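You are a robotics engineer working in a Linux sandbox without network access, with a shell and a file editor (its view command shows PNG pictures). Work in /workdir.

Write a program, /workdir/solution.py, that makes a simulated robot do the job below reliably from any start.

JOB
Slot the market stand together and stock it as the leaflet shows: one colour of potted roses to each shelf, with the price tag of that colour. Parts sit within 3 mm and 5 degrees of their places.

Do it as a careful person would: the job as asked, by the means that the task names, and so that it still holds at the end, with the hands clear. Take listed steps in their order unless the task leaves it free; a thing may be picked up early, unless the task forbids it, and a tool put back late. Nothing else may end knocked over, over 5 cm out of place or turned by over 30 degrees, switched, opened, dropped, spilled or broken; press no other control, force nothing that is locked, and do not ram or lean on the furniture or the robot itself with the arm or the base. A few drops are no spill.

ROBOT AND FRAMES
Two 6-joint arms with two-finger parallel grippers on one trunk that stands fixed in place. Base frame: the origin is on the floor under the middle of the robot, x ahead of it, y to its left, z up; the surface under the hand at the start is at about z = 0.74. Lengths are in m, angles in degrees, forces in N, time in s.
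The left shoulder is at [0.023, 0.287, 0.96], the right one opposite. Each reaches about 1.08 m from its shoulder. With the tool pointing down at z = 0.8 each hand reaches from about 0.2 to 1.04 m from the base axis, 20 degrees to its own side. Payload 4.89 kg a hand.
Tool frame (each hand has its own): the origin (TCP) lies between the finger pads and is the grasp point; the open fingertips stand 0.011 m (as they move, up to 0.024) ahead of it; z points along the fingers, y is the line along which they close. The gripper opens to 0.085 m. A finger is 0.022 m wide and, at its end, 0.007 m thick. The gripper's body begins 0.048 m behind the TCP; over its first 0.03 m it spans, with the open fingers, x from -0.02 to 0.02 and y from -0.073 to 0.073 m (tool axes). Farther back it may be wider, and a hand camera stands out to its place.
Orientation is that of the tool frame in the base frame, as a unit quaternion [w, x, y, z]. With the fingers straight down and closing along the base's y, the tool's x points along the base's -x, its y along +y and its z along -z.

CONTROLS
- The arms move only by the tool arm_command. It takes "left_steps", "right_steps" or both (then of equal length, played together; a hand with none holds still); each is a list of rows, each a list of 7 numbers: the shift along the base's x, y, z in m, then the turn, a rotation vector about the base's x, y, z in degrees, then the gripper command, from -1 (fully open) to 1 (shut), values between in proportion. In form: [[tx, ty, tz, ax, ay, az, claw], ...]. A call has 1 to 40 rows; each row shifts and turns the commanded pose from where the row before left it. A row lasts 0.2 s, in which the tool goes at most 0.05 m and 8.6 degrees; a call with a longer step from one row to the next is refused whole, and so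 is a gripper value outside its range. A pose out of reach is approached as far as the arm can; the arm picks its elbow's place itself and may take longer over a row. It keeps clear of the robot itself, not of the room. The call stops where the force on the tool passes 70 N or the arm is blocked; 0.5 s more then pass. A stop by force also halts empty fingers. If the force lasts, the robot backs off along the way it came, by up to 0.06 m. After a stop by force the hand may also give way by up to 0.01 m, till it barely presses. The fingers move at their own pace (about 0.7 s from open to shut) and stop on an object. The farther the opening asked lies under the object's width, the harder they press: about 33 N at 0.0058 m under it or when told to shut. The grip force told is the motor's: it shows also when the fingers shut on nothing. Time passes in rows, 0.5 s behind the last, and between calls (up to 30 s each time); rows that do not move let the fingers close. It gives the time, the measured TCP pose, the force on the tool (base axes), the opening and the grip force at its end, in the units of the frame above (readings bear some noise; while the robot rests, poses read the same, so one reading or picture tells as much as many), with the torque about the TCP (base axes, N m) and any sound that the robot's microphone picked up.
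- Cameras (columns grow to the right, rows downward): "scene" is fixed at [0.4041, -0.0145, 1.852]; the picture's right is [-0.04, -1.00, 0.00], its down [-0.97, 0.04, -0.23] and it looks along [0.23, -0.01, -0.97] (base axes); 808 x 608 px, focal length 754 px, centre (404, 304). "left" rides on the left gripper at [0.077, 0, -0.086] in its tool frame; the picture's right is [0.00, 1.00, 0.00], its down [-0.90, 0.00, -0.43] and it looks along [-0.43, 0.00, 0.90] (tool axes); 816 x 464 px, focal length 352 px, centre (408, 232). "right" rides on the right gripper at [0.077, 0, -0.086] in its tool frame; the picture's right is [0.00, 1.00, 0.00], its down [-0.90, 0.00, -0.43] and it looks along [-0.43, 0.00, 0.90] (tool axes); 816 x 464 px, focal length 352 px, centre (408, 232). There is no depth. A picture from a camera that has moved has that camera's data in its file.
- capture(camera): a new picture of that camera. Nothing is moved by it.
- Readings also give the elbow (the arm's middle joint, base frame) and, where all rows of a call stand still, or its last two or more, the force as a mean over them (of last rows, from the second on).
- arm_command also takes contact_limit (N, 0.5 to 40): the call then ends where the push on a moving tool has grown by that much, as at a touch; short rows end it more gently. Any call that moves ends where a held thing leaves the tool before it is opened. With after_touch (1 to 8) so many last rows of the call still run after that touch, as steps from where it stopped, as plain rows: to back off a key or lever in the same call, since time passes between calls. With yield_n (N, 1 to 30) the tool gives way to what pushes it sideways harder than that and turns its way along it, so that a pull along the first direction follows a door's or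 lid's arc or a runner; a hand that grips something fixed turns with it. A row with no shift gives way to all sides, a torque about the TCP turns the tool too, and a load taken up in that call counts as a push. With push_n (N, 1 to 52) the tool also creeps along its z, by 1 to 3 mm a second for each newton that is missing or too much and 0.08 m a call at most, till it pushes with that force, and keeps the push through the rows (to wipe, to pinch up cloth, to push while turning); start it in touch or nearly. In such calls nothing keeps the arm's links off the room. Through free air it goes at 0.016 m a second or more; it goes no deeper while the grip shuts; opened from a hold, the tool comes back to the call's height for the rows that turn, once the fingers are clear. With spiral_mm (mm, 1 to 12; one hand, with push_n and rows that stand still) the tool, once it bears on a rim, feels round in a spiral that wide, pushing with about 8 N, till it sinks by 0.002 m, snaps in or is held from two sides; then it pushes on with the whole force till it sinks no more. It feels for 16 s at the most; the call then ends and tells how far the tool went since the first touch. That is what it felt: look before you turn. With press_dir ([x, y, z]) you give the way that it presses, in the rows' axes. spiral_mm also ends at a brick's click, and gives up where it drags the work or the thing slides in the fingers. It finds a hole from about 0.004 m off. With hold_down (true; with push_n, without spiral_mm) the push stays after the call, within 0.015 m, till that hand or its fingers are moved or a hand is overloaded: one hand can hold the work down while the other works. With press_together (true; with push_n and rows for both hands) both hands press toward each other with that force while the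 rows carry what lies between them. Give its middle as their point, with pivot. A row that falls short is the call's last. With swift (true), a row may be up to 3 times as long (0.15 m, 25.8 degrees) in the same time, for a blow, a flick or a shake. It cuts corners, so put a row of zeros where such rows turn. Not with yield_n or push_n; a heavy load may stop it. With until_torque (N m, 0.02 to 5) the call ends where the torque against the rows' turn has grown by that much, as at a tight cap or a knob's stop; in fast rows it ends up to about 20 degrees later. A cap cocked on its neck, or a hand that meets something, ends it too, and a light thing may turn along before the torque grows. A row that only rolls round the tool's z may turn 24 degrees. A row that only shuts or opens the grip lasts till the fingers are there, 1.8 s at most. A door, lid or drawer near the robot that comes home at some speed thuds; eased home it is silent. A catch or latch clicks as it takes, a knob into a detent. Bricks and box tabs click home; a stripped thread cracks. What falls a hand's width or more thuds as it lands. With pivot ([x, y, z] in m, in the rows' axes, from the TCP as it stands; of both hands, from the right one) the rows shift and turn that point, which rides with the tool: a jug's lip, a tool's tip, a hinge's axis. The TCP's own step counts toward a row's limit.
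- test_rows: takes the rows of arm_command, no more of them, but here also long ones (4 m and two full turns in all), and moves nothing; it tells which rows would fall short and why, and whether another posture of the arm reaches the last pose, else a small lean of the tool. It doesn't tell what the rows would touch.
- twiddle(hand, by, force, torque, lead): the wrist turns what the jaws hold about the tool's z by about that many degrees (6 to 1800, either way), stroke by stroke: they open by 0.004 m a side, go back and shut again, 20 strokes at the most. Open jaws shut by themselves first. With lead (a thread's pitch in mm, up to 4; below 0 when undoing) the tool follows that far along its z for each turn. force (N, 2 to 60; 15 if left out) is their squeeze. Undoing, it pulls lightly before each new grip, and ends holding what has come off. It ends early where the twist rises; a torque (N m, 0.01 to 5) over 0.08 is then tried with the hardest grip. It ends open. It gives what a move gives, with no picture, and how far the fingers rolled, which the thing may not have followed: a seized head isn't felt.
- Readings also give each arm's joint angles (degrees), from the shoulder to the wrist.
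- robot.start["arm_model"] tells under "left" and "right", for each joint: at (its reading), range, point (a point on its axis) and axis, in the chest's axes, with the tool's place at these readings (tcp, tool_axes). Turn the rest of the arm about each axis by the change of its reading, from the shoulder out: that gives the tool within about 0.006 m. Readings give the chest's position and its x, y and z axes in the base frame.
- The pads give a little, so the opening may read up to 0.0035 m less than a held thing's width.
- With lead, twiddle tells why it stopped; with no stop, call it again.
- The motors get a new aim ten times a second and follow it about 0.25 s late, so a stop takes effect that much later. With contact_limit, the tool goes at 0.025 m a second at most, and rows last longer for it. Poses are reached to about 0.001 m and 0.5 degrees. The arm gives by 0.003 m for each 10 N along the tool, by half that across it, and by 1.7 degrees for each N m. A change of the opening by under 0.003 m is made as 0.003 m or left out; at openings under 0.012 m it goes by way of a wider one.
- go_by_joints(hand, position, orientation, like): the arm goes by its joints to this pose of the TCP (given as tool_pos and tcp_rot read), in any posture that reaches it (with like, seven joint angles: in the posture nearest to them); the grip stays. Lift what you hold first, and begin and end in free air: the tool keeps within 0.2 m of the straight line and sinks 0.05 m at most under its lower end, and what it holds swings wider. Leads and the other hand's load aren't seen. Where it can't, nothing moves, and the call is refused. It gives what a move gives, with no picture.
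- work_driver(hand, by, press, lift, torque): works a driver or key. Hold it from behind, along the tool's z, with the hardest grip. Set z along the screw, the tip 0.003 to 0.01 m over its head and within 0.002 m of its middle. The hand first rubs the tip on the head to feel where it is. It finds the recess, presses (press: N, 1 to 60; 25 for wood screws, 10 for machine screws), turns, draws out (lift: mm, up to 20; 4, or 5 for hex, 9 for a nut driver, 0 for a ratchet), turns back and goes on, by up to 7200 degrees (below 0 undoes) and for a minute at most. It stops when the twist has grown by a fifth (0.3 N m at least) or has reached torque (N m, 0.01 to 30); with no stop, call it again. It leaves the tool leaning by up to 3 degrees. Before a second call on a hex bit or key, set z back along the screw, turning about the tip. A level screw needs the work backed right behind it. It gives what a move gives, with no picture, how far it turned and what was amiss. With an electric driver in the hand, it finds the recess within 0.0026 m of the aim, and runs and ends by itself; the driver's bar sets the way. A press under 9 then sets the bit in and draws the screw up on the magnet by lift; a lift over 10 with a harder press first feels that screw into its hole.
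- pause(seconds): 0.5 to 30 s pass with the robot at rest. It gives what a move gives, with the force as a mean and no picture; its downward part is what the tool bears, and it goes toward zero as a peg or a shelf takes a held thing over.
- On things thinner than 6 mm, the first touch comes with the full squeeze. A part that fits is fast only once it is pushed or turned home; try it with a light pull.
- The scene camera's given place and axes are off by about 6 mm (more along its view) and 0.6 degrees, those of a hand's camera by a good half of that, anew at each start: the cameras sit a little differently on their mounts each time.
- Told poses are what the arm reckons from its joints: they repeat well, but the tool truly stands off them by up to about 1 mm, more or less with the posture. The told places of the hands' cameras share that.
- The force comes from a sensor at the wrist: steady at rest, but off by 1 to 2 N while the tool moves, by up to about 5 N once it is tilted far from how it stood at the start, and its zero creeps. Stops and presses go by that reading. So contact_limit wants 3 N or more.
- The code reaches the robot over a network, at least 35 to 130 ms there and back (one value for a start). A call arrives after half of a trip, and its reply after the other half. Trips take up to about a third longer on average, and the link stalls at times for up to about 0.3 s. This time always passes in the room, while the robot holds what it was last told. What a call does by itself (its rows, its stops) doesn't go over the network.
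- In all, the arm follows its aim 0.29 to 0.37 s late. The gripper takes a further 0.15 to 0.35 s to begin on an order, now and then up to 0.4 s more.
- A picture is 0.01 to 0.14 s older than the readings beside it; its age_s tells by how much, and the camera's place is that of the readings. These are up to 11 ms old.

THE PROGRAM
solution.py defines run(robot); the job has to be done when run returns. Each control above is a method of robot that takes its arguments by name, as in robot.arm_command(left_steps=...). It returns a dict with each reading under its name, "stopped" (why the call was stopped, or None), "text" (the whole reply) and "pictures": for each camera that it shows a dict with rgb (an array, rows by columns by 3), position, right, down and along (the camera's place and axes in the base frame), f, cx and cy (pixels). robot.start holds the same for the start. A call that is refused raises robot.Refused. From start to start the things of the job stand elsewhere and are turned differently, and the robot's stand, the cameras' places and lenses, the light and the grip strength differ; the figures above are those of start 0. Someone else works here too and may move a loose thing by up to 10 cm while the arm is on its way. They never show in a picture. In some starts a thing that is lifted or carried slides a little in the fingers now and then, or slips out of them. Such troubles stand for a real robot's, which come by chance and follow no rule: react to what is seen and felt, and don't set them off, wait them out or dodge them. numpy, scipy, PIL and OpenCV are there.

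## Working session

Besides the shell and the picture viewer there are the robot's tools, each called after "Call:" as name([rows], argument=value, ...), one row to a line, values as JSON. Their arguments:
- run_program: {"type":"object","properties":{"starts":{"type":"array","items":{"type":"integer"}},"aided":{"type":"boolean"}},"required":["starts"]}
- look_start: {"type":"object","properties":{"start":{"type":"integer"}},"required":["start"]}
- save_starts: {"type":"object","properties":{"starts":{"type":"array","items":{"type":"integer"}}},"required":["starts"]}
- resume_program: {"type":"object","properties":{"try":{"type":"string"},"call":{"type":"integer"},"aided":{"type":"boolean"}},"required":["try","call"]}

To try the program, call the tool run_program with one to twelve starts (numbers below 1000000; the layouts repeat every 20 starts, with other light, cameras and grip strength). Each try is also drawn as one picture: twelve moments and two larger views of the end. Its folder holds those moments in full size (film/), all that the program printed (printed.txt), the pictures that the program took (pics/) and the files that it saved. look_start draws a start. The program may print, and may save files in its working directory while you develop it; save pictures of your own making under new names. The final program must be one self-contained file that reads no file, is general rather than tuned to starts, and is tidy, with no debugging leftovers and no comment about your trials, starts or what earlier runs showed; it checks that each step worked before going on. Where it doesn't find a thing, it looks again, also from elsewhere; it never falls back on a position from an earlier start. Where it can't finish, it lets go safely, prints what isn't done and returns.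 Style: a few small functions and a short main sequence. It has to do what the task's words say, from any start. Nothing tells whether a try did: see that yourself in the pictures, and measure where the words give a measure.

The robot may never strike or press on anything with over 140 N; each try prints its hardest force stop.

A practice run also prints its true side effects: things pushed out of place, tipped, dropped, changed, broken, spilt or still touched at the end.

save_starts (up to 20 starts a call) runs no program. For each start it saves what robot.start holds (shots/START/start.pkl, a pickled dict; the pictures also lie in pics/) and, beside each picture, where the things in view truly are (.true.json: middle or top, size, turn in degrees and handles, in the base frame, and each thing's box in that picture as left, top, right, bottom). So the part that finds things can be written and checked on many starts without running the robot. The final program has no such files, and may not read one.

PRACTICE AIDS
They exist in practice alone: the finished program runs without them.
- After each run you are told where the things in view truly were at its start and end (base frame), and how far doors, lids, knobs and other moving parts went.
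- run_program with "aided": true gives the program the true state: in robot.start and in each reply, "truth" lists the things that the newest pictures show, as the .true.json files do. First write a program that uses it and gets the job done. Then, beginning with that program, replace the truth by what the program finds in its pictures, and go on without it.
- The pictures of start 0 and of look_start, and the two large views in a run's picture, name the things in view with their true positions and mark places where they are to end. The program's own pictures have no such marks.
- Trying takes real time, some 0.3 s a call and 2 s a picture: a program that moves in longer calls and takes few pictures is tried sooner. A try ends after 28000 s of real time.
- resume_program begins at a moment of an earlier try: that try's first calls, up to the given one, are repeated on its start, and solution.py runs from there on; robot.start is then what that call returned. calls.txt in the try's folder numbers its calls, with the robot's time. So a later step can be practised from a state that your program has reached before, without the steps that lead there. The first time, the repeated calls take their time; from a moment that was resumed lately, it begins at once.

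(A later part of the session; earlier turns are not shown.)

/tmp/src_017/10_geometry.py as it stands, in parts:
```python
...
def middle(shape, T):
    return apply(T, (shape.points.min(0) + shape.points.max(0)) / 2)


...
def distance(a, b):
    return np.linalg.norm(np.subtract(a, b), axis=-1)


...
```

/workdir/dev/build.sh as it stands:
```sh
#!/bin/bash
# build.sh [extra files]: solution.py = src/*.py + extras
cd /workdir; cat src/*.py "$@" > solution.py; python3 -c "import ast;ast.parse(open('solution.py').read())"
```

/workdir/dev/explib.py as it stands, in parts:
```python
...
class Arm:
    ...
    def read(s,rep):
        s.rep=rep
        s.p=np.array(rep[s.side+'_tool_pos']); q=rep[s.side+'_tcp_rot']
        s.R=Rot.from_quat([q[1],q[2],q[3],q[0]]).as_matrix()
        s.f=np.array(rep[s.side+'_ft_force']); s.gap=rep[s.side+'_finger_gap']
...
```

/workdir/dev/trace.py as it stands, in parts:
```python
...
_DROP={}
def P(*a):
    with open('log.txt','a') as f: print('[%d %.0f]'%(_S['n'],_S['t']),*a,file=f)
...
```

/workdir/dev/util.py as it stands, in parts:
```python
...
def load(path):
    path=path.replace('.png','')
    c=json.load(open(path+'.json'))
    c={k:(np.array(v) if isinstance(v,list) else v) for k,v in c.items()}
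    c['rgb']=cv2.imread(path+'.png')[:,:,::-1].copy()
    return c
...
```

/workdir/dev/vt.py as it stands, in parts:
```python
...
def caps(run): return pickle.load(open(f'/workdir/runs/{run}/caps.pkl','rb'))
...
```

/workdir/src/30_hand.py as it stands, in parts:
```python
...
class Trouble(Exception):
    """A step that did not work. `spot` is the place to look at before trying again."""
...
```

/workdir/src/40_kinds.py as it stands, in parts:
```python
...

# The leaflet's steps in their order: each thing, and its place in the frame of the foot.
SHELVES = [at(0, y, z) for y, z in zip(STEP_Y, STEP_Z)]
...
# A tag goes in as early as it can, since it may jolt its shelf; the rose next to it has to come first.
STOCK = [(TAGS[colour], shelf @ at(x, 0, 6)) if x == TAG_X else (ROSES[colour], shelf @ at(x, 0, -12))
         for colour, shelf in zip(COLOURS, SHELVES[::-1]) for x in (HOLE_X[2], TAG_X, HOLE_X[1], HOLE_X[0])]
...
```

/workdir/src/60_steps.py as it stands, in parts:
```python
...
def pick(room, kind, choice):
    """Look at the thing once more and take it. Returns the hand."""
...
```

```bash
cd /workdir; cat src/50_room.py
```

```text
# ---------------------------------------------------------------- the table as a whole

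STATIONS = ((0.56, 0.24), (0.72, 0.36), (0.77, 0.20)), ((0.54, 0.42), (0.74, 0.52), (0.60, 0.55), (0.66, 0.05))
CIRCLING = (0, 0, 0.32), (-45, 15, 0.27), (-100, 0, 0.27), (0, 25, 0.30), (55, 5, 0.27)
LENS_SPREAD = (3.5, 3.5, 7, 0.4, 0.4, 0.4)
HIGH, LOW = 0.21, 0.07


def clearance(boxes, poses, cloud):
    """The least distance, negative inside, from a cloud's points to boxes that ride with the tool through these poses."""
    least = 0.1
    for T in poses:
        local = apply(inv(T), cloud.data[distance(cloud.data, T[:3, 3]) < 0.3])[:, None]
        least = np.maximum(boxes[..., 0] - local, local - boxes[..., 1]).max(2).min(initial=least)
    return least


class Room:
    """What is known of the table, and the ways to learn more and to move over it.

    `stand` is the foot's pose and `built` lists the leaflet's steps that are done. `loose` has the poses of all other
    things, `vacant` the free places on the tray for a rose or tag, and `snags` the tool's poses at which a grasp failed.
    """

    def __init__(self, robot):
        self.robot = robot
        self.left, self.right = self.hands = Hand(robot, 'left'), Hand(robot, 'right')
        self.stand, self.built, self.loose = None, [], {kind: [] for kind in KINDS}
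        self.vacant, self.snags, self.headroom = {ROSE: [], TAG: []}, [], HIGH

    def known(self):
        """Every known thing's kind and pose."""
        seated = [] if self.stand is None else [(kind, self.stand @ T) for kind, T in [(FOOT_BOARD, SAME)] + self.built]
        return seated + [(kind, T) for kind, poses in self.loose.items() for T in poses]

    def things(self, but=None):
        return [(kind.shape, T) for kind, T in self.known() if T is not but]

    def cloud(self, but=None):
        return cKDTree(np.vstack([np.zeros((0, 3))] + [apply(T, shape.points) for shape, T in self.things(but)]))

    def filled(self, place):
        return any(place is other for _, other in self.built)

    def undone(self):
        return [(kind, place) for kind, place in FRAME + STOCK if not self.filled(place)]

    def lacks(self, kind):
        """Whether fewer loose things of this kind are known than the leaflet still needs."""
        return len(self.loose[kind]) < sum(other is kind for other, _ in self.undone())

    def note(self, kind, poses):
        """Take in newly seen things of a kind, as long as some are missing."""
        for T in poses:
            if not any(other is kind and overlap(kind.shape, T, pose) for other, pose in self.known()):
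                self.loose[kind].append(T)
            if not self.lacks(kind):
                return

    def forget(self, kind, spot, radius):
        self.loose[kind] = [T for T in self.loose[kind] if distance(middle(kind.shape, T), spot) > radius]

    # ---- moving

    def park(self, hand):
        spot = shift(0.42, hand.side * 0.35, 1.1) @ DOWN
        if distance(hand.aim[:3, 3], spot[:3, 3]) > 0.02:
            self._cross(hand, spot)

    def travel(self, hand, target):
        """Take a hand to a pose, over everything on the way, with the other one parked."""
        self.park(self.left if hand is self.right else self.right)
        self._cross(hand, target)

    def _cross(self, hand, target):
        boxes, cloud = gripper_boxes(max(hand.gap, WIDE * (1 - hand.claw) / 2)), self.cloud()
        if hand.load:
            load = apply(hand.held, hand.load.shape.points)
            boxes = np.vstack([boxes, [np.c_[load.min(0), load.max(0) + (0, 0, 0.015)]]])
        hang = max(T[2, 3] - lowest(boxes, T).min() for T in (hand.aim, target))
        for inward in (0, 0.04, 0.08, 0.12, 0):
            for height in TRAY + hang + np.arange(self.headroom, 0.24, 0.015):
                ends = [raised(T, max(height - T[2, 3], 0)) for T in (hand.aim, target)]
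                way = [ends[0], *(shift(y=-hand.side * inward) @ T for T in ends), ends[1]]
                poses = [ends[0]] + [T for leg in zip(way, way[1:]) for T in hand.path(*leg, 0.025)]
                if clearance(boxes, poses, cloud) > 0.012:
                    break
            if all(hand.outmost(T) < max(hand.bound, *map(hand.outmost, ends)) + MM for T in poses[::2]):
                break
        if stopped := hand.go(*way, target):
            self.headroom = HIGH
            raise Trouble(f'the {hand.name} arm {stopped}')

    # ---- looking

    def look_from(self, hand, target):
        self.travel(hand, target)
        return hand.look()

    def tour(self, hand, targets):
        """Views from these poses; an empty gripper is opened out of the camera's way."""
        views = []
        for target in targets:
            self.travel(hand, target)
            if not hand.load:
                hand.grip(WIDE)
            views.append(hand.look())
        return views

    def overview(self, hand, stations):
        """Views of the hand's side of the table from high up; they also show where the table ends."""
        views = []
        for x, y in stations:
            target = shift(x, hand.side * y, 1.08) @ turn('y', 10) @ DOWN
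            for view in self.tour(hand, [target] * int(hand.ease(target) > 5)):
                hand.bound = max(hand.bound, table_end(view, hand.side) + 0.005)
                views.append(view)
        return views

    def viewpoints(self, hand, spot):
        """Poses from which this hand can look at a spot from all round."""
        cloud, boxes, chosen = self.cloud(), gripper_boxes(WIDE), []
        for yaw, lean, reach in CIRCLING:
            targets = (viewpoint(spot, reach + farther, hand.side * yaw, lean + more)
                       for more in (0, 10, 20) for farther in (0, 0.04, 0.08, 0.12))
            chosen += itertools.islice((T for T in targets if lowest(boxes, T).min() > TRAY + 0.06
                                        and clearance(boxes, [T], cloud) > 0.02 and hand.ease(T, cloud) > 8), 1)
        return chosen

    def circle(self, spot):
        """Close views of a spot, taken by the hand that gets more of them."""
        spot = np.r_[spot[:2], TRAY]
        hands = self.hands if spot[1] > self.stand[1, 3] + 0.12 else self.hands[::-1]
        hand, targets = max(((hand, self.viewpoints(hand, spot)) for hand in hands), key=lambda pair: min(len(pair[1]), 4))
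        if len(targets) < 2:
            raise Trouble('no camera gets near the place')
        return self.tour(hand, targets)

    # ---- finding things

    def calibrate(self, hand):
        """Find the foot, and learn the camera's mounting error by looking at it from all round."""
        views = []
        for stations in STATIONS * 2:
            views += self.overview(hand, stations)
            for foot in FOOT_BOARD.find(sorted(views, key=lambda view: abs(view.eye[1]))[:1], ())[:1]:
                views += self.tour(hand, self.viewpoints(hand, foot[:3, 3]))
                for chosen, reaches in ((views[-5:], (14, 10, 6, 3, 2)), (views, (4, 3, 2))):
                    share, foot = fit(chosen, FOOT, foot, (10, 10, 3, 0, 0, 2), reaches=reaches, lens_spread=LENS_SPREAD)
                if share > 0.7:
                    toward = self.right.chain.points[0] - foot[:3, 3]
                    self.stand = at_height(foot, TRAY) @ turn('z', 180 * (foot[:3, 1] @ toward > 0))
                    return views
                hand.lens[:], views = 0, []
        raise Trouble(f'the {hand.name} camera gives no clear view of the foot')

    def explore(self):
        """Find the foot and all parts. The foot looks the same both ways round: its front is taken toward the right arm."""
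        self.take_stock(self.calibrate(self.left) + self.calibrate(self.right))
        self.seek(KINDS)
        self.headroom = LOW

    def take_stock(self, views):
        for kind in filter(self.lacks, KINDS):
            self.note(kind, kind.find(views, self.things()))

    def rescan(self, views, spot, kinds):
        """From close views of a spot, note afresh the roses there and any missing thing of these kinds."""
        for rose in ROSES.values():
            self.forget(rose, np.r_[spot[:2], TRAY + 0.02], NEARBY - 0.03)
        for kind in filter(self.lacks, dict.fromkeys([*ROSES.values(), *kinds])):
            self.note(kind, kind.find_near(views, self.things(), spot))

    def stray(self, view, colour, visited):
        """A spot at which the view shows this colour where nothing of it is known; None if there is none."""
        known = [middle(kind.shape, T) for kind, T in self.known() if kind.colour == colour] + visited
        for ray, size in patches(view, colour, least=20):
            spot = view.eye + ray * (TRAY + 0.02 - view.eye[2]) / ray[2]
            if all(low < v < high for v, (low, high) in zip(spot, AREA)) and 9 * MM < size[0] * distance(spot, view.eye) < 0.04 \
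                    and all(np.linalg.norm(np.cross(point - view.eye, ray)) > 0.028 for point in known):
                return spot
        return None

    def seek(self, kinds):
        """Look from more and more places, and follow up patches of colour, until nothing of these kinds is missing."""
        visited = []
        for hand, stations in [(None, ())] + list(itertools.product(self.hands[::-1], STATIONS)):
            if not any(map(self.lacks, kinds)):
                return
            if hand:
                views = self.overview(hand, stations)
                self.take_stock(views)
            else:
                for arm in self.hands:
                    self.park(arm)
                views = [View(self.robot.capture(camera='scene')['pictures']['scene'])]
            for kind, view in itertools.product(kinds, views):
                while kind.colour in TINTS and self.lacks(kind) and len(visited) < 8 \
                        and (spot := self.stray(view, kind.colour, visited)) is not None:
                    visited.append(spot)
                    with contextlib.suppress(Trouble):
                        self.rescan(self.circle(spot), spot, TAGS.values())

    def sight_stand(self, views, *others):
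        """Correct the stand's pose. With several views, look for it round about if it has been moved."""
        frame = Group([(FOOT, SAME)] + [(kind.shape, T) for kind, T in self.built if kind.colour == 'wood'])
        others = [*others] + [(kind.shape, self.stand @ T) for kind, T in self.built if kind.colour != 'wood']
        share, T = fit(views, frame, self.stand, (3, 3, 1, 0, 0, 1), others=others)
        if share < 0.6 and len(views) > 1:
            guesses = search(views, frame, [shift(z=TRAY)], np.add.outer(self.stand[:2, 3], (-NEARBY, NEARBY)))
            guesses = [guess @ turn('z', 180 * (guess[:3, 0] @ T[:3, 0] < 0)) for guess in guesses]
            share, T = surest([(share, T)] + [fit(views, frame, guess, (5, 5, 1, 0, 0, 3)) for guess in guesses])
        if share < 0.5:
            raise Trouble('the stand is not where it was', self.stand[:3, 3])
        self.stand = at_height(T, TRAY)
```

```bash
cd /workdir; cat src/60_steps.py; cat dev/lg.sh dev/sum.sh; cat dev/t14.py
```

```text
# ---------------------------------------------------------------- choosing a hand and a grasp

PICK_LOOK = 60
HARD = 9
Plan = namedtuple('Plan', 'cost hand pose twin grasp goal', defaults=[None] * 5)


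def lookout(kind, seat):
    """The tool's pose over a seat from which the camera sees both the held thing and the stand."""
    aside, height = kind.lookout
    return shift(*aside * seat[:2, 0], kind.depth + height) @ seat


def early(grasp, held):
    """How far over its seat a thing is let go, so that the fingertips stay above their floor."""
    return max(grasp.floor - lowest(finger_boxes(grasp.opening), inv(held)).min(), 0)


def strain(hand, pose, above, gap, cloud, ground):
    """How awkward it is to come to a pose with this opening and to leave it; infinite if the arm can't."""
    ease = hand.ease(pose, cloud)
    if ease < 4 or (ease := min(ease, hand.ease(above))) < 4:
        return np.inf
    boxes = gripper_boxes(gap)
    swept = [raised(pose, h) for h in (0, 0.01, 0.025, 0.05, 0.09)] + [pose @ at(z=-20), pose @ at(z=-45)]
    swept += [raised(above, h) for h in (0, 0.04, 0.1)]
    room = min(clearance(boxes, swept, cloud), *(lowest(boxes, pose) - np.where(boxes[:, 2, 1] > 0, ground, TRAY)))
    return max(25 - ease, 0) / 10 + max(5 - room / MM, 0) / 2 + max(-room / MM, 0) * 2


def plan(room, kind, poses, goals, grasps):
    """The easiest way to bring one of the things at these poses to one of the goals."""
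    def from_above(T):
        return T[2, 2] < 0.05 and abs(T[2, 1]) < 0.45

    options, strains, clouds = [], {}, [room.cloud(but=pose) for pose in poses]
    for (k, pose), twin, grasp in itertools.product(enumerate(poses), kind.twins, grasps):
        start = pose @ twin @ grasp.pose
        if from_above(start) and early(grasp, inv(grasp.pose)) < kind.depth * 0.65:
            cost = grasp.cost + 4 * sum(np.abs(start - snag).max() < 0.3 and distance(start[:3, 3], snag[:3, 3]) < 0.015
                                        for snag in room.snags)
            for hand, goal in itertools.product(room.hands, goals):
                across = max(0, -hand.side * (pose[1, 3] - room.stand[1, 3])) / 0.1
                turning = np.arccos(np.clip(np.sum((pose @ twin * goal)[:3, :3]) / 2 - 0.5, -1, 1)) / np.pi
                options.append((Plan(cost + across + turning, hand, pose, twin, grasp, goal), k))
    best = Plan(np.inf)
    for option, k in sorted(options, key=lambda pair: pair[0].cost):
        cost, hand, pose, twin, grasp, goal = option
        start, end = pose @ twin @ grasp.pose, raised(goal @ grasp.pose, early(grasp, inv(grasp.pose)))
        ground = TRAY if apply(pose, kind.shape.points)[:, 2].min() > TRAY - 4 * MM else TABLE
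        for T, above, floor in ((start, start @ at(z=-PICK_LOOK), ground), (end, lookout(kind, end), TRAY)):
            key = hand, k, *(T[:3] * 500).round().flat
            if cost < min(best.cost, 3 * HARD) and key not in strains:
                strains[key] = strain(hand, T, above, grasp.opening, clouds[k], floor)
            cost += strains.get(key, np.inf)
        if cost < min(best.cost, 3 * HARD):
            best = option._replace(cost=cost)
    return best


# ---------------------------------------------------------------- picking and placing

RINGS = [(0, 0)] + disc(0, 0, 1.2 * MM, 6) + disc(0, 0, 2.3 * MM, 9)


def pick(room, kind, choice):
    """Look at the thing once more and take it. Returns the hand."""
    _, hand, pose, twin, grasp, _ = choice
    spot, hand.grasp = middle(kind.shape, pose), grasp
    hand.grip(grasp.opening, wait=False)
    view = room.look_from(hand, pose @ twin @ grasp.pose @ at(z=-PICK_LOOK))
    room.forget(kind, spot, MM)
    room.snags.append(pose @ twin @ grasp.pose)
    seen = kind.confirm(view, pose, room.things())
    if seen is None:
        raise Trouble('it is not where it was', spot)
    target, advance = seen @ twin @ grasp.pose, finger_reach(grasp.width) - finger_reach(grasp.opening)
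    if hand.go(target @ at(z=8 - PICK_LOOK), target, pace=0.005, contact_limit=5):
        if (inv(hand.pose) @ target)[2, 3] > grasp.spare + MM:
            hand.go(target @ at(z=-PICK_LOOK))
            raise Trouble('the fingers met something', spot)
        hand.go(hand.aim @ shift(z=-advance))
    hand.grip(max(grasp.width - kind.squeeze, 0))
    hand.load, hand.origin, hand.held = kind, seen @ twin, inv(grasp.pose)
    hand.held[[0, 2], 3] = (inv(hand.pose) @ hand.origin)[[0, 2], 3]
    if not hand.holds():
        hand.release()
        raise Trouble('the fingers did not close on it', spot)
    room.snags.pop()
    if on_tray(pose) and kind.shape is ROSE:
        room.vacant[ROSE].append(shift(*seen[:3, 3]))
    if on_tray(pose) and kind.shape is SIDE:
        room.vacant[TAG] += [seen @ at(0, y, 0, spin=90) for y in FOOT_SLOT_Y]
        room.vacant[ROSE].append(shift(*seen[:3, 3] + 0.022 * unit(room.stand[:3, 3] - seen[:3, 3])))
    return hand


def on_tray(pose):
    return pose[2, 2] > 0.99 and abs(pose[2, 3] - TRAY) < MM


def sight_load(hand, view):
    """Take from a view how the held thing sits in the fingers."""
    held = hand.load.in_hand(view, hand.held)
    if held is None:
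        raise Trouble('it is not seen in the fingers')
    hand.held = held


def lay_down(room, hand, goal):
    """Set the held thing down at a pose on the tray."""
    kind, view = hand.load, room.look_from(hand, raised(goal @ inv(hand.held), 0.035))
    with contextlib.suppress(Trouble):
        sight_load(hand, view)
    with contextlib.suppress(Trouble):
        insert(hand, goal @ inv(hand.held))
    hand.release()
    room.loose[kind].append(goal)


def rearrange(room, kind):
    """Move a rose or tag that is hard to take to a free place: upright, or else lying handily. Tells whether it did."""
    places = room.vacant.get(kind.shape, [])
    for pose in sorted(room.loose[kind], key=on_tray):
        cloud = room.cloud(but=pose)
        gaps = [cloud.query(middle(kind.shape, T))[0] for T in places]
        free = [places[k] for k in np.argsort(gaps)[-4:] if gaps[k] > 0.03]
        if not free or on_tray(pose) and any(distance(pose[:3, 3], T[:3, 3]) < 5 * MM for T in places):
            continue
        upright = [T @ twin for T in free for twin in kind.twins]
        choice = plan(room, kind, [pose], upright, kind.regrasps)
        if choice.cost > HARD:
            lying = (T @ rest for rest in kind.lying for T in free)
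            handy = (T for T in lying if plan(room, kind, [T], upright, kind.regrasps).cost < HARD - 2)
            choice = min(choice, plan(room, kind, [pose], list(itertools.islice(handy, 4)), kind.regrasps), key=lambda c: c.cost)
        if choice.cost < HARD + 3:
            lay_down(room, pick(room, kind, choice), choice.goal)
            return True
    return False


def fetch(room, kind, goal):
    """Take a thing for this goal; one that is in its way comes first. Returns the hand that holds it."""
    if not room.loose[kind]:
        room.seek([kind])
    for _ in range(3):
        blocking = [T for T in room.loose[kind] if distance(middle(kind.shape, T), middle(kind.shape, goal)) < 0.04]
        choice = plan(room, kind, blocking or room.loose[kind], [goal], kind.grasps)
        if choice.cost < HARD or not rearrange(room, kind):
            break
    if choice.hand is None:
        raise Trouble('it is out of reach' if room.loose[kind] else 'it is not to be seen')
    return pick(room, kind, choice)


def line_up(room, hand, place):
    """Look at the held thing and the stand in one picture. Returns the tool's pose with the thing in its place."""
    kind = hand.load
    view = room.look_from(hand, lookout(kind, room.stand @ place @ inv(hand.held)))
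    sight_load(hand, view)
    if early(hand.grasp, hand.held) > kind.depth * 0.75:
        raise Trouble('it sits too deep in the fingers')
    room.sight_stand([view], (kind.shape, view.tool @ hand.held))
    return room.stand @ place @ inv(hand.held)


def hover(hand, pose):
    """Come down to a pose close over a seat, and correct the arm until it reads right there."""
    way = at_height(pose, hand.aim[2, 3] - 3 * MM), pose
    for _ in range(3):
        if hand.go(*way, pace=0.005, contact_limit=5):
            raise Trouble('it met something on the way down')
        if distance(hand.pose[:2, 3], pose[:2, 3]) < 0.6 * MM:
            return
        hand.aim, way = shift(*(hand.pose - hand.aim)[:3, 3]) @ hand.aim, [pose]


def sink(hand, *targets, **options):
    """Take the held thing down through these poses. One that can swing in the fingers is then looked at."""
    hand.go(*targets, **options)
    if hand.load.swings:
        seen = hand.load.in_hand(hand.look(), hand.held)
        if seen is None or distance(seen[:3, 3], hand.held[:3, 3]) > 2 * MM:
            raise Trouble('it has shifted in the fingers')
    return hand.pose[2, 3]


def insert(hand, seat):
    """Lower the held thing into its seat. Where it catches, try round about with light taps for the way in."""
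    kind, stop = hand.load, early(hand.grasp, hand.held)
    z, home = np.inf, seat[2, 3] + max(kind.slack, min(stop + 1.5 * MM, kind.depth - 2.2 * MM))
    hover(hand, raised(seat, kind.depth + 4 * MM))
    for _ in range(5):
        z = rim = min(z, sink(hand, raised(seat, stop or -1.5 * MM), pace=0.0025, contact_limit=4))
        for x, y in RINGS:
            if z >= home:
                over = at_height(shift(x, y) @ seat, rim + 1.3 * MM)
                z = sink(hand, at_height(hand.aim, over[2, 3]), over, raised(over, -3.7 * MM))
            if z < home:
                return
            if z < rim - 1.1 * MM:
                seat = shift(x, y) @ seat
                break
            rim = max(rim, z)
        else:
            break
    raise Trouble('it does not go in')


def put(room, hand, place):
    """Bring the held thing into its place and let go; after a miss, look again."""
    for tries_left in reversed(range(4)):
        try:
            insert(hand, line_up(room, hand, place))
            return hand.release()
        except Trouble as trouble:
            if not (hand.load and tries_left):
                raise
            if trouble.spot is not None:
                room.sight_stand(room.circle(trouble.spot))


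def verify(room, kind, place, views):
    """Count a step as done if the views show the thing in its place. One that sits badly there is noted as loose."""
    room.sight_stand(views, (kind.shape, room.stand @ place))
    goal = room.stand @ place
    room.forget(kind, middle(kind.shape, goal), 0.02)
    seen = kind.over_seat(views, goal, room.things())
    if seen is not None and distance(apply(seen, kind.marks), apply(goal, kind.marks)).max() < 3 * MM:
        room.built.append((kind, place))
        return True
    if seen is not None and kind not in ROSES.values():
        room.loose[kind].append(seen)
    return False


def check(room, kind, hand, place):
    """Look at the thing just set in."""
    goal = room.stand @ place
    if kind.colour == 'wood':
        target = shift(*room.stand[:2, 3], goal[2, 3] + 0.15 + 0.08 * (kind is SIDE_BOARD)) @ turn('y', 10) @ DOWN
    else:
        target = raised(hand.aim, 0.04)
    if not verify(room, kind, place, [room.look_from(hand, target)]):
        raise Trouble('it does not sit in its place', middle(kind.shape, goal))


def recover(room, kind, place, spot):
    """After a mishap, put back what is held and look at the spot: the thing may even be in its place."""
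    for hand in room.hands:
        if hand.load:
            spot = middle(hand.load.shape, hand.origin)
            lay_down(room, hand, hand.origin)
            room.forget(kind, spot, MM)
    if spot is not None:
        views = room.circle(spot)
        if distance(spot[:2], room.stand[:2, 3]) < 0.17:
            verify(room, kind, place, views)
        room.rescan(views, spot, [kind])
        room.seek([kind])


def set_in(room, kind, place):
    """Do one step of the leaflet, trying again after a mishap. Tells whether it is done."""
    spot = None
    for tries_left in reversed(range(6)):
        try:
            recover(room, kind, place, spot)
            if tries_left and not room.filled(place):
                hand = fetch(room, kind, room.stand @ place)
                put(room, hand, place)
                check(room, kind, hand, place)
            break
        except Trouble as trouble:
            print(f'{kind.name}: {trouble}')
            spot = None if room.filled(place) else trouble.spot
    return room.filled(place)


def review(room):
    """Look at the stand from all round, and take off the list whatever is no longer in its place."""
    views = room.circle(room.stand[:3, 3])
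    for kind, place in room.built[len(FRAME):]:
        room.built = [step for step in room.built if step[1] is not place]
        verify(room, kind, place, views)


def withdraw(room):
    """Set down anything still held, take the hands clear and tell what is not done."""
    for hand in room.hands:
        with contextlib.suppress(Trouble, room.robot.Refused):
            if hand.load:
                hand.go(at_height(hand.aim, TRAY), pace=0.005, contact_limit=4)
                hand.release()
            room.park(hand)
    for kind, _ in room.undone():
        print('not done:', kind.name)


def run(robot):
    room = Room(robot)
    try:
        room.explore()
        if all(set_in(room, kind, place) for kind, place in FRAME):
            for _ in range(2):
                if [set_in(room, kind, place) for kind, place in room.undone()]:
                    review(room)
    except (Trouble, robot.Refused) as trouble:
        print('stopped:', trouble)
    withdraw(room)
#!/bin/bash
cut -c1-${W:-210} /workdir/runs/$1/log.txt | sed "s/stopped in row [0-9]* ([a-z]* hand)://; s/  */ /g; s/\[ /[/g; s/ \]/]/g; s/-0\. /0 /g; s/\. / /g; s/\.\]/]/g"
#!/bin/bash
# sum.sh RUNPREFIX: troubles, pecks, misses per start
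for d in /workdir/runs/$1_start*; do r=$(basename $d); echo "== $r $(tail -1 $d/log.txt | cut -c1-30) pecks: $(grep -a inserted $d/log.txt | awk '{for(i=1;i<=NF;i++) if($i=="calls" && $(i+1)>2) printf "%s:%s ", $(i-1), $(i+1)}') maxmiss: $(grep -ao 'miss [0-9.]*' $d/log.txt | sort -k2 -n | tail -2 | tr -d 'mis\n')"
W=170 /workdir/dev/lg.sh $r | grep -aE "TROUBLE|LAYDOWN|leant|thud|Error|FORCED|stray|plan [0-9]{2}\.|over_seat.*None"; done
"""offline plan feasibility over layouts"""
exec(open('/workdir/dev/vt.py').read())
def layout(s):
    room=Room(FakeRobot(s)); th=truth(s)
    P=lambda t,z:shift(*t['centre'][:2],z)@turn('z',t['yaw'])
    get=lambda n:[t for t in th if t['name']==n]
    foot=P(get('stand foot')[0],TRAY); toward=room.right.chain.points[0]-foot[:3,3]
    room.stand=foot@turn('z',180*(foot[:3,1]@toward>0))
    sides=sorted([P(t,TRAY) for t in get('stepped side')],key=lambda T:-T[1,3])
    if len(sides)==1: sides.append(sides[0]@at(45))
    room.loose[SIDE_BOARD]=sides
    sh=sorted([P(t,TRAY+.012) for t in get('stand shelf')],key=lambda T:T[1,3])
    while len(sh)<3: sh.append(sh[-1]@at(0,72.5))
    room.loose[SHELF_BOARD]=sh
    room.loose[SIGN_BOARD]=[at_height(sh[0]@at(0,-68.5),TRAY)]
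    tags=sorted([P(t,TRAY) for t in get('price tag')],key=lambda T:T[1,3])
    while len(tags)<3: tags.append(tags[-1]@at(62*np.sign(tags[-1][1,0])))
    for c,T in zip(('red','yellow','purple'),tags): room.loose[TAGS[c]]=[T]
    roses=[]
    for t in get('potted rose'):
        if t['tilt']>45: T=shift(*t['centre'][:2],0)@turn('z',t['yaw'])@resting(ROSE,turn('x',90),TABLE)
        else: T=shift(*t['centre'][:2],t['foot_top_z'][0])
        roses.append(T)
    while len(roses)<9: roses.append(roses[0]@at(0,0,0)) if False else None; break
    rng=np.random.default_rng(s); rng.shuffle(roses)
    for i,T in enumerate(roses): room.loose[ROSES[COLOURS[i%3]]].append(T)
    sc=mkview(f'/workdir/shots/{s}/pics/000_scene.png',None); room.right.bound=max(table_end(sc,-1),.575,-sides[1][1,3]+.22)+.005; room.left.bound=max(table_end(sc,1),sh[2][1,3]+.21)+.005
    return room
if __name__=='__main__':
  def pick(room,kind,ch):
    room.forget(kind,middle(kind.shape,ch.pose),MM)
    if on_tray(ch.pose) and kind.shape is ROSE: room.vacant[ROSE].append(shift(*ch.pose[:3,3]))
    if on_tray(ch.pose) and kind.shape is SIDE: room.vacant[TAG]+=[ch.pose@at(0,y,0,spin=90) for y in FOOT_SLOT_Y]; room.vacant[ROSE].append(shift(*ch.pose[:3, 3] + 0.022 * unit(room.stand[:3, 3] - ch.pose[:3, 3])))
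    ch.hand.load=kind; out.append('%s%s%.0f'%(kind.name[0]+kind.name.split()[-1][0],ch.hand.name[0].upper(),ch.cost)+('*' if ch.pose[2,2]<.9 else '')); return ch.hand
  def lay_down(room,hand,goal): room.loose[hand.load].append(goal); out.append('->'+('up' if goal[2,2]>.9 else 'ly'))
  Room.seek=lambda *a:None
  for s in map(int,sys.argv[1:]):
    room=layout(s); out=[]; tm=0
    for kind,place in FRAME+STOCK:
        t=time.time()
        try: fetch(room,kind,room.stand@place)
        except Trouble as e: out.append(kind.name+':'+str(e)[-5:])
        tm=max(tm,time.time()-t)
        room.built.append((kind,place))
    print(s,'yaw %.0f'%heading(room.stand),' '.join(out),'maxT %.1f'%tm,flush=True)
```

```bash
cd /workdir; dev/build.sh dev/trace.py; cat dev/vt.py | head -40; (timeout 550 python3 dev/t14.py 0 1 2 3 4 5 6 7 8 9 > /tmp/a.txt 2>&1 &  timeout 550 python3 dev/t14.py 10 11 12 13 14 15 16 17 18 19 > /tmp/b.txt 2>&1; wait); cat /tmp/a.txt /tmp/b.txt
```

```text
import sys,glob,json,os,pickle,time
sys.path.insert(0,'/workdir/dev')
import util
for f in sorted(glob.glob('/workdir/src/*.py')): exec(compile(open(f).read(),f,'exec'))
np.set_printoptions(precision=2,suppress=True,linewidth=170)
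def mkview(path,lens,gap=0.085,tcp=None):
    c=util.load(path)
    if 'scene' in path: return View(c)
    told=shift(*c['position']); told[:3,:3]=Rotation.from_matrix(np.column_stack([c['right'],c['down'],c['along']])).as_matrix()
    return View(c,lens,(told@inv(CAMERA_MOUNT))[:3,3] if tcp is None else tcp,gap)
def truth(s):
    th={}
    for c in ['scene','left','right']:
        for t in json.load(open(f'/workdir/shots/{s%20}/pics/000_{c}.true.json'))['things']: th[(t['name'],tuple(t['centre']))]=t
    return list(th.values())
def mm6(T): return as_six(T)*[1e3,1e3,1e3,1,1,1]
def xyzh(T): return np.r_[T[:3,3]*1e3,heading(T)]
def draw(view,items,scale=2,others=(),mask=True):
    im=view.rgb.clip(0,255).astype(np.uint8).copy()
    if mask: im[view.free==0]=im[view.free==0]//2+np.array([0,50,0],np.uint8)
    im=cv2.resize(im,None,fx=scale,fy=scale,interpolation=cv2.INTER_CUBIC)
    for part,T in items:
        pts,pix,ac,sg=visible_edges(view,part,T,'wood',[o for o in list(items)+list(others) if o[1] is not T and hasattr(o[0],'hides')])
        for p,s in zip(pix,sg):
            q=((p+0.5)*scale-0.5).round().astype(int)
            if np.abs(q).max()<1e5: cv2.circle(im,tuple(map(int,q)),1,{1:(0,255,0),-1:(255,0,255),0:(0,255,255)}[int(s)],-1)
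    return im
def pics(run,cam): return sorted(p for p in glob.glob(f'/workdir/runs/{run}/pics/*_{cam}.png'))
def orth(v,T,xr,yr,res,ax=(0,1),w=0):
    xs=np.arange(xr[0],xr[1],res); ys=np.arange(yr[1],yr[0],-res)
    P=np.full((len(ys),len(xs),3),float(w)); P[...,ax[0]]=xs[None]; P[...,ax[1]]=ys[:,None]
    uv=v.project(apply(T,P)).astype(np.float32)
    return cv2.remap(v.rgb,uv,None,cv2.INTER_CUBIC).clip(0,255).astype(np.uint8)
def blobs(im,xr,yr,res,thr,lo=20,hi=1000):
    g=im.astype(float).mean(2); m=(g<thr).astype(np.uint8)
    n,lab,st,cen=cv2.connectedComponentsWithStats(m)
    return [np.round([(xr[0]+cen[i,0]*res)*1e3,(yr[1]-cen[i,1]*res)*1e3,st[i,2]*res*1e3,st[i,3]*res*1e3],1) for i in range(1,n) if lo*1e-6<st[i,4]*res*res<hi*1e-6]
LS=(3.5,3.5,7,.4,.4,.4)
def edge_offsets(acc,views,part,T,others=(),reach=2):
    """per outline segment: how far (mm) the seen edge lies outside the model's"""
0 yaw -77 ssR0 ssR0 ssL0 ssL0 ssL0 ssL0 prR0 ptR3 prR1 prR1 rrR0 rtR3 rrR1 rrR1 yrR0 ytR3 yrR1 yellow rose: seen maxT 1.5
1 yaw 8 ssR1 ssR3 ssL0 ssL0 ssL0 ssL0 prR1 ptR5 prR1 prR1 rrR0 rtR5 rrR1 rrR1 yrR0 ytR4 yrR1 yellow rose: seen maxT 1.9
2 yaw -11 ssR0 ssR1 ssL0 ssL0 ssL0 ssL0 prR0 ptR4 prR1 prR2 rrR0 rtR3 rrR1 rrR3* yrR0 ytR3 yrR1 yellow rose: seen maxT 0.8
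3 yaw -82 ssR0 ssR0 ssL0 ssL0 ssL1 ssL1 prR0 ptR3 prR1 prR1 rrR0 rtR3 rrR1 rrR1 yrR0 ytR3 yrR1 yellow rose: seen maxT 1.2
4 yaw 5 ssR1 ssR1 ssL0 ssL0 ssL0 ssL0 prR0 ptR3 prR1 prR8* ->up prR1 rrR0 rtR3 rrR1 rrR1 yrR0 ytR3 yrR1 yellow rose: seen maxT 3.5
5 yaw -91 ssR0 ssR0 ssL0 ssL0 ssL0 ssL0 prR0 ptR1 ->up ptR3 prR1 prR1 rrR0 rtR3 rrR1 rrR1 yrR0 ytR3 yrR1 yellow rose: seen maxT 1.3
6 yaw -84 ssR0 ssR0 ssL0 ssL0 ssL0 ssL0 prR0 ptR3 prR1 prR1 rrR0 rtR3 rrR1 rrR1 yrR0 ytR3 yrR1 yellow rose: seen maxT 1.3
7 yaw -84 ssR0 ssR0 ssL0 ssL0 ssL0 ssL0 prR0 ptR3 prR1 prR1 rrR0 rtR3 rrR1 rrR1 yrR0 ytR3 yrR1 yellow rose: seen maxT 1.4
8 yaw -0 ssR0 ssR1 ssL0 ssL0 ssL0 ssL0 prR0 ptR4 prR1 prR1 rrR0 rtR3 rrR1 rrR1 yrR0 ytR3 yrR1 yellow rose: seen maxT 1.5
9 yaw -85 ssR0 ssR0 ssL0 ssL0 ssL0 ssL1 prR0 ptR3 prR1 prR1 rrR0 rtR3 rrR1 rrR1 yrR0 ytR3 yrR1 yellow rose: seen maxT 1.5
10 yaw -88 ssR1 ssR0 ssL0 ssL0 ssL0 ssL0 prR0 ptR3 prR1 prR2 rrR0 rtR3 rrR1 rrR1 yrR0 ytR3 yrR1 yellow rose: seen maxT 2.5
11 yaw -92 ssR0 ssR0 ssL1 ssL1 ssL3 ssL3 prR0 ptR8 prR1 prR4* ->ly prR6* ->up prR1 rrR0 rtR3 rrR1 rrR1 yrR0 ytR3 yrR1 yellow rose: seen maxT 34.0
12 yaw -91 ssR1 ssR0 ssL0 ssL0 ssL1 ssL2 prR0 ptR3 prR1 prR2 rrR0 rtR3 rrR1 rrR1 yrR0 ytR3 yrR1 yellow rose: seen maxT 2.9
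13 yaw -90 ssR0 ssR0 ssL1 ssL1 ssL1 ssL1 prR0 ptR1 ->up ptR3 prR1 prR7* ->up prR1 rrR0 rtR3 rrR1 rrR1 yrR0 ytR3 yrR1 yellow rose: seen maxT 4.5
14 yaw -90 ssR0 ssR0 ssL1 ssL1 ssL1 ssL1 prR0 ptR1 ->up ptR3 prR1 prR1 rrR0 rtR3 rrR1 rrR1 yrR0 ytR3 yrR1 yellow rose: seen maxT 1.4
15 yaw -92 ssR0 ssR0 ssL1 ssL1 ssL1 ssL1 prR0 ptR6 prR1 prR1 rrR0 rtR3 rrR1 rrR8* ->ly rrR5* yrR0 ytR3 yrR1 yellow rose: seen maxT 11.2
16 yaw -99 ssR0 ssR0 ssL1 ssL1 ssL1 ssL2 prR0 ptR6 prR1 prR1 rrR0 rtR3 rrR1 rrR1 yrR0 ytR3 yrR1 yellow rose: seen maxT 1.1
17 yaw -87 ssR0 ssR0 ssL0 ssL0 ssL0 ssL0 prR0 ptR3 prR1 prR1 rrR0 rtR3 rrR1 rrR1 yrR0 ytR3 yrR3* yellow rose: seen maxT 1.7
18 yaw -90 ssR0 ssR0 ssL0 ssL1 ssL2 ssL2 prR0 ptR1 ->up ptR3 prR1 prR1 rrR0 rtR3 rrR1 rrR5* ->ly rrR5* yrR0 ytR3 yrR1 yellow rose: seen maxT 26.1
19 yaw -90 ssR0 ssR0 ssL1 ssL1 ssL1 ssL1 prR0 ptR3 prR1 prR1 rrR0 rtR3 rrR1 rrR1 yrR0 ytR3 yrR1 yellow rose: seen maxT 1.5
```

```bash
cd /workdir; python3 - <<'E'
import re
p='src/60_steps.py'; s=open(p).read()
old="""    if choice.hand is None:
        raise Trouble('it is out of reach' if room.loose[kind] else 'it is not to be seen')
    return pick(room, kind, choice)
"""
new="""    if not room.loose[kind]:
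        raise Trouble('it is not to be seen')
    if choice.hand is None:
        raise Trouble('it is out of reach', middle(kind.shape, room.loose[kind].pop()))
    return pick(room, kind, choice)
"""
assert old in s
open(p,'w').write(s.replace(old,new))
p='src/40_kinds.py'; s=open(p).read()
old=s[s.index("# The leaflet's steps in their order"):s.index("STOCK = [")]
print(old)
E
python3 - <<'E'
import json,sys
out={}
for s in range(20):
    for t in json.load(open(f'/workdir/shots/{s}/pics/000_scene.true.json'))['things']:
        if t['name']=='stand foot': out[s]=[round(v,3) for v in t['centre'][:2]]
print(out)
open('/workdir/dev/feet.py','w').write('_FEET=%r\n'%out)
E
python3 - <<'E'
import pickle
c=pickle.load(open('/workdir/runs/017_start0/caps.pkl','rb'))
print(type(c[0]['truth']), str(c[0]['truth'])[:600])
E
```

```text
# The leaflet's steps in their order: each thing, and its place in the frame of the foot.
SHELVES = [at(0, y, z) for y, z in zip(STEP_Y, STEP_Z)]
FRAME = [(SIDE_BOARD, at(x)) for x in (-SIDE_X, SIDE_X)] + [(SHELF_BOARD, T) for T in SHELVES] \
    + [(SIGN_BOARD, at(0, POST_Y, POST_Z - 24))]
# A tag goes in as early as it can, since it may jolt its shelf; the rose next to it has to come first.

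{0: [0.692, -0.016], 1: [0.746, 0.061], 2: [0.693, 0.082], 3: [0.759, -0.069], 4: [0.644, -0.039], 5: [0.702, -0.032], 6: [0.672, -0.022], 7: [0.649, -0.011], 8: [0.706, 0.061], 9: [0.733, -0.066], 10: [0.691, 0.082], 11: [0.767, -0.121], 12: [0.792, -0.042], 13: [0.715, -0.125], 14: [0.722, -0.038], 15: [0.691, -0.029], 16: [0.719, -0.082], 17: [0.651, -0.012], 18: [0.765, -0.125], 19: [0.628, 0.03]}
<class 'list'> [{'name': 'stand foot', 'centre': [0.692, -0.016, 0.749], 'size': [0.256, 0.196, 0.018], 'yaw': -77.0, 'tilt': 0, 'foot_top_z': [0.74, 0.758]}, {'name': 'stepped side', 'centre': [0.682, -0.396, 0.837], 'size': [0.006, 0.176, 0.182], 'yaw': -90.0, 'tilt': 0, 'foot_top_z': [0.746, 0.928]}, {'name': 'stepped side', 'centre': [0.681, -0.441, 0.837], 'size': [0.006, 0.176, 0.182], 'yaw': -90.0, 'tilt': 0, 'foot_top_z': [0.746, 0.928]}, {'name': 'stand shelf', 'centre': [0.658, 0.406, 0.773], 'size': [0.252, 0.045, 0.006], 'yaw': 5.0, 'tilt': 0, 'foot_top_z': [0.77, 0.776]}, {'name': 'potted rose',
```

```bash
cd /workdir; cat > dev/drops.py <<'E'

# ======== dev: forced drops by layout
_PLAN={12:{7:[(0.1,.1)],10:[(0.5,.1)]},14:{0:[(0.0,.1)]},18:{11:[(0.3,.1)],14:[(0.9,.1)]},19:{1:[(0.5,.1)]},
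       1:{6:[(1.0,.1)]},2:{15:[(0.0,.1)],6:[(0.0,.1)]},3:{5:[(0.0,.1)]},4:{11:[(0.5,.1)],3:[(0.5,.1)]},5:{5:[(0.5,.1)]},
       11:{7:[(1.0,.1)],14:[(0.2,.1)]},15:{0:[(0.9,.1)]},17:{15:[(0.9,.1)],4:[(1.0,.1)]}}
_run2=run
def run(robot):
    f=[t for t in robot.start['truth'] if t['name']=='stand foot'][0]['centre'][:2]
    k=min(_FEET,key=lambda k:distance(_FEET[k],f)); _DROP.update(_PLAN.get(k,{})); P('layout',k,_DROP)
    _run2(robot)
E
dev/build.sh dev/trace.py dev/feet.py dev/drops.py; python3 -c "
import pickle
s=pickle.load(open('shots/3/start.pkl','rb')); print(s.keys())"; cp -r src /tmp/src_020
```

```text
dict_keys(['stopped', 'text', 'clock', 'left_tool_pos', 'left_tcp_rot', 'left_ft_force', 'left_moment', 'left_finger_gap', 'left_finger_force', 'left_joint angles', 'left_elbow', 'right_tool_pos', 'right_tcp_rot', 'right_ft_force', 'right_moment', 'right_finger_gap', 'right_finger_force', 'right_joint angles', 'right_elbow', 'chest position', 'chest axes', 'pictures', 'arm_model'])
```

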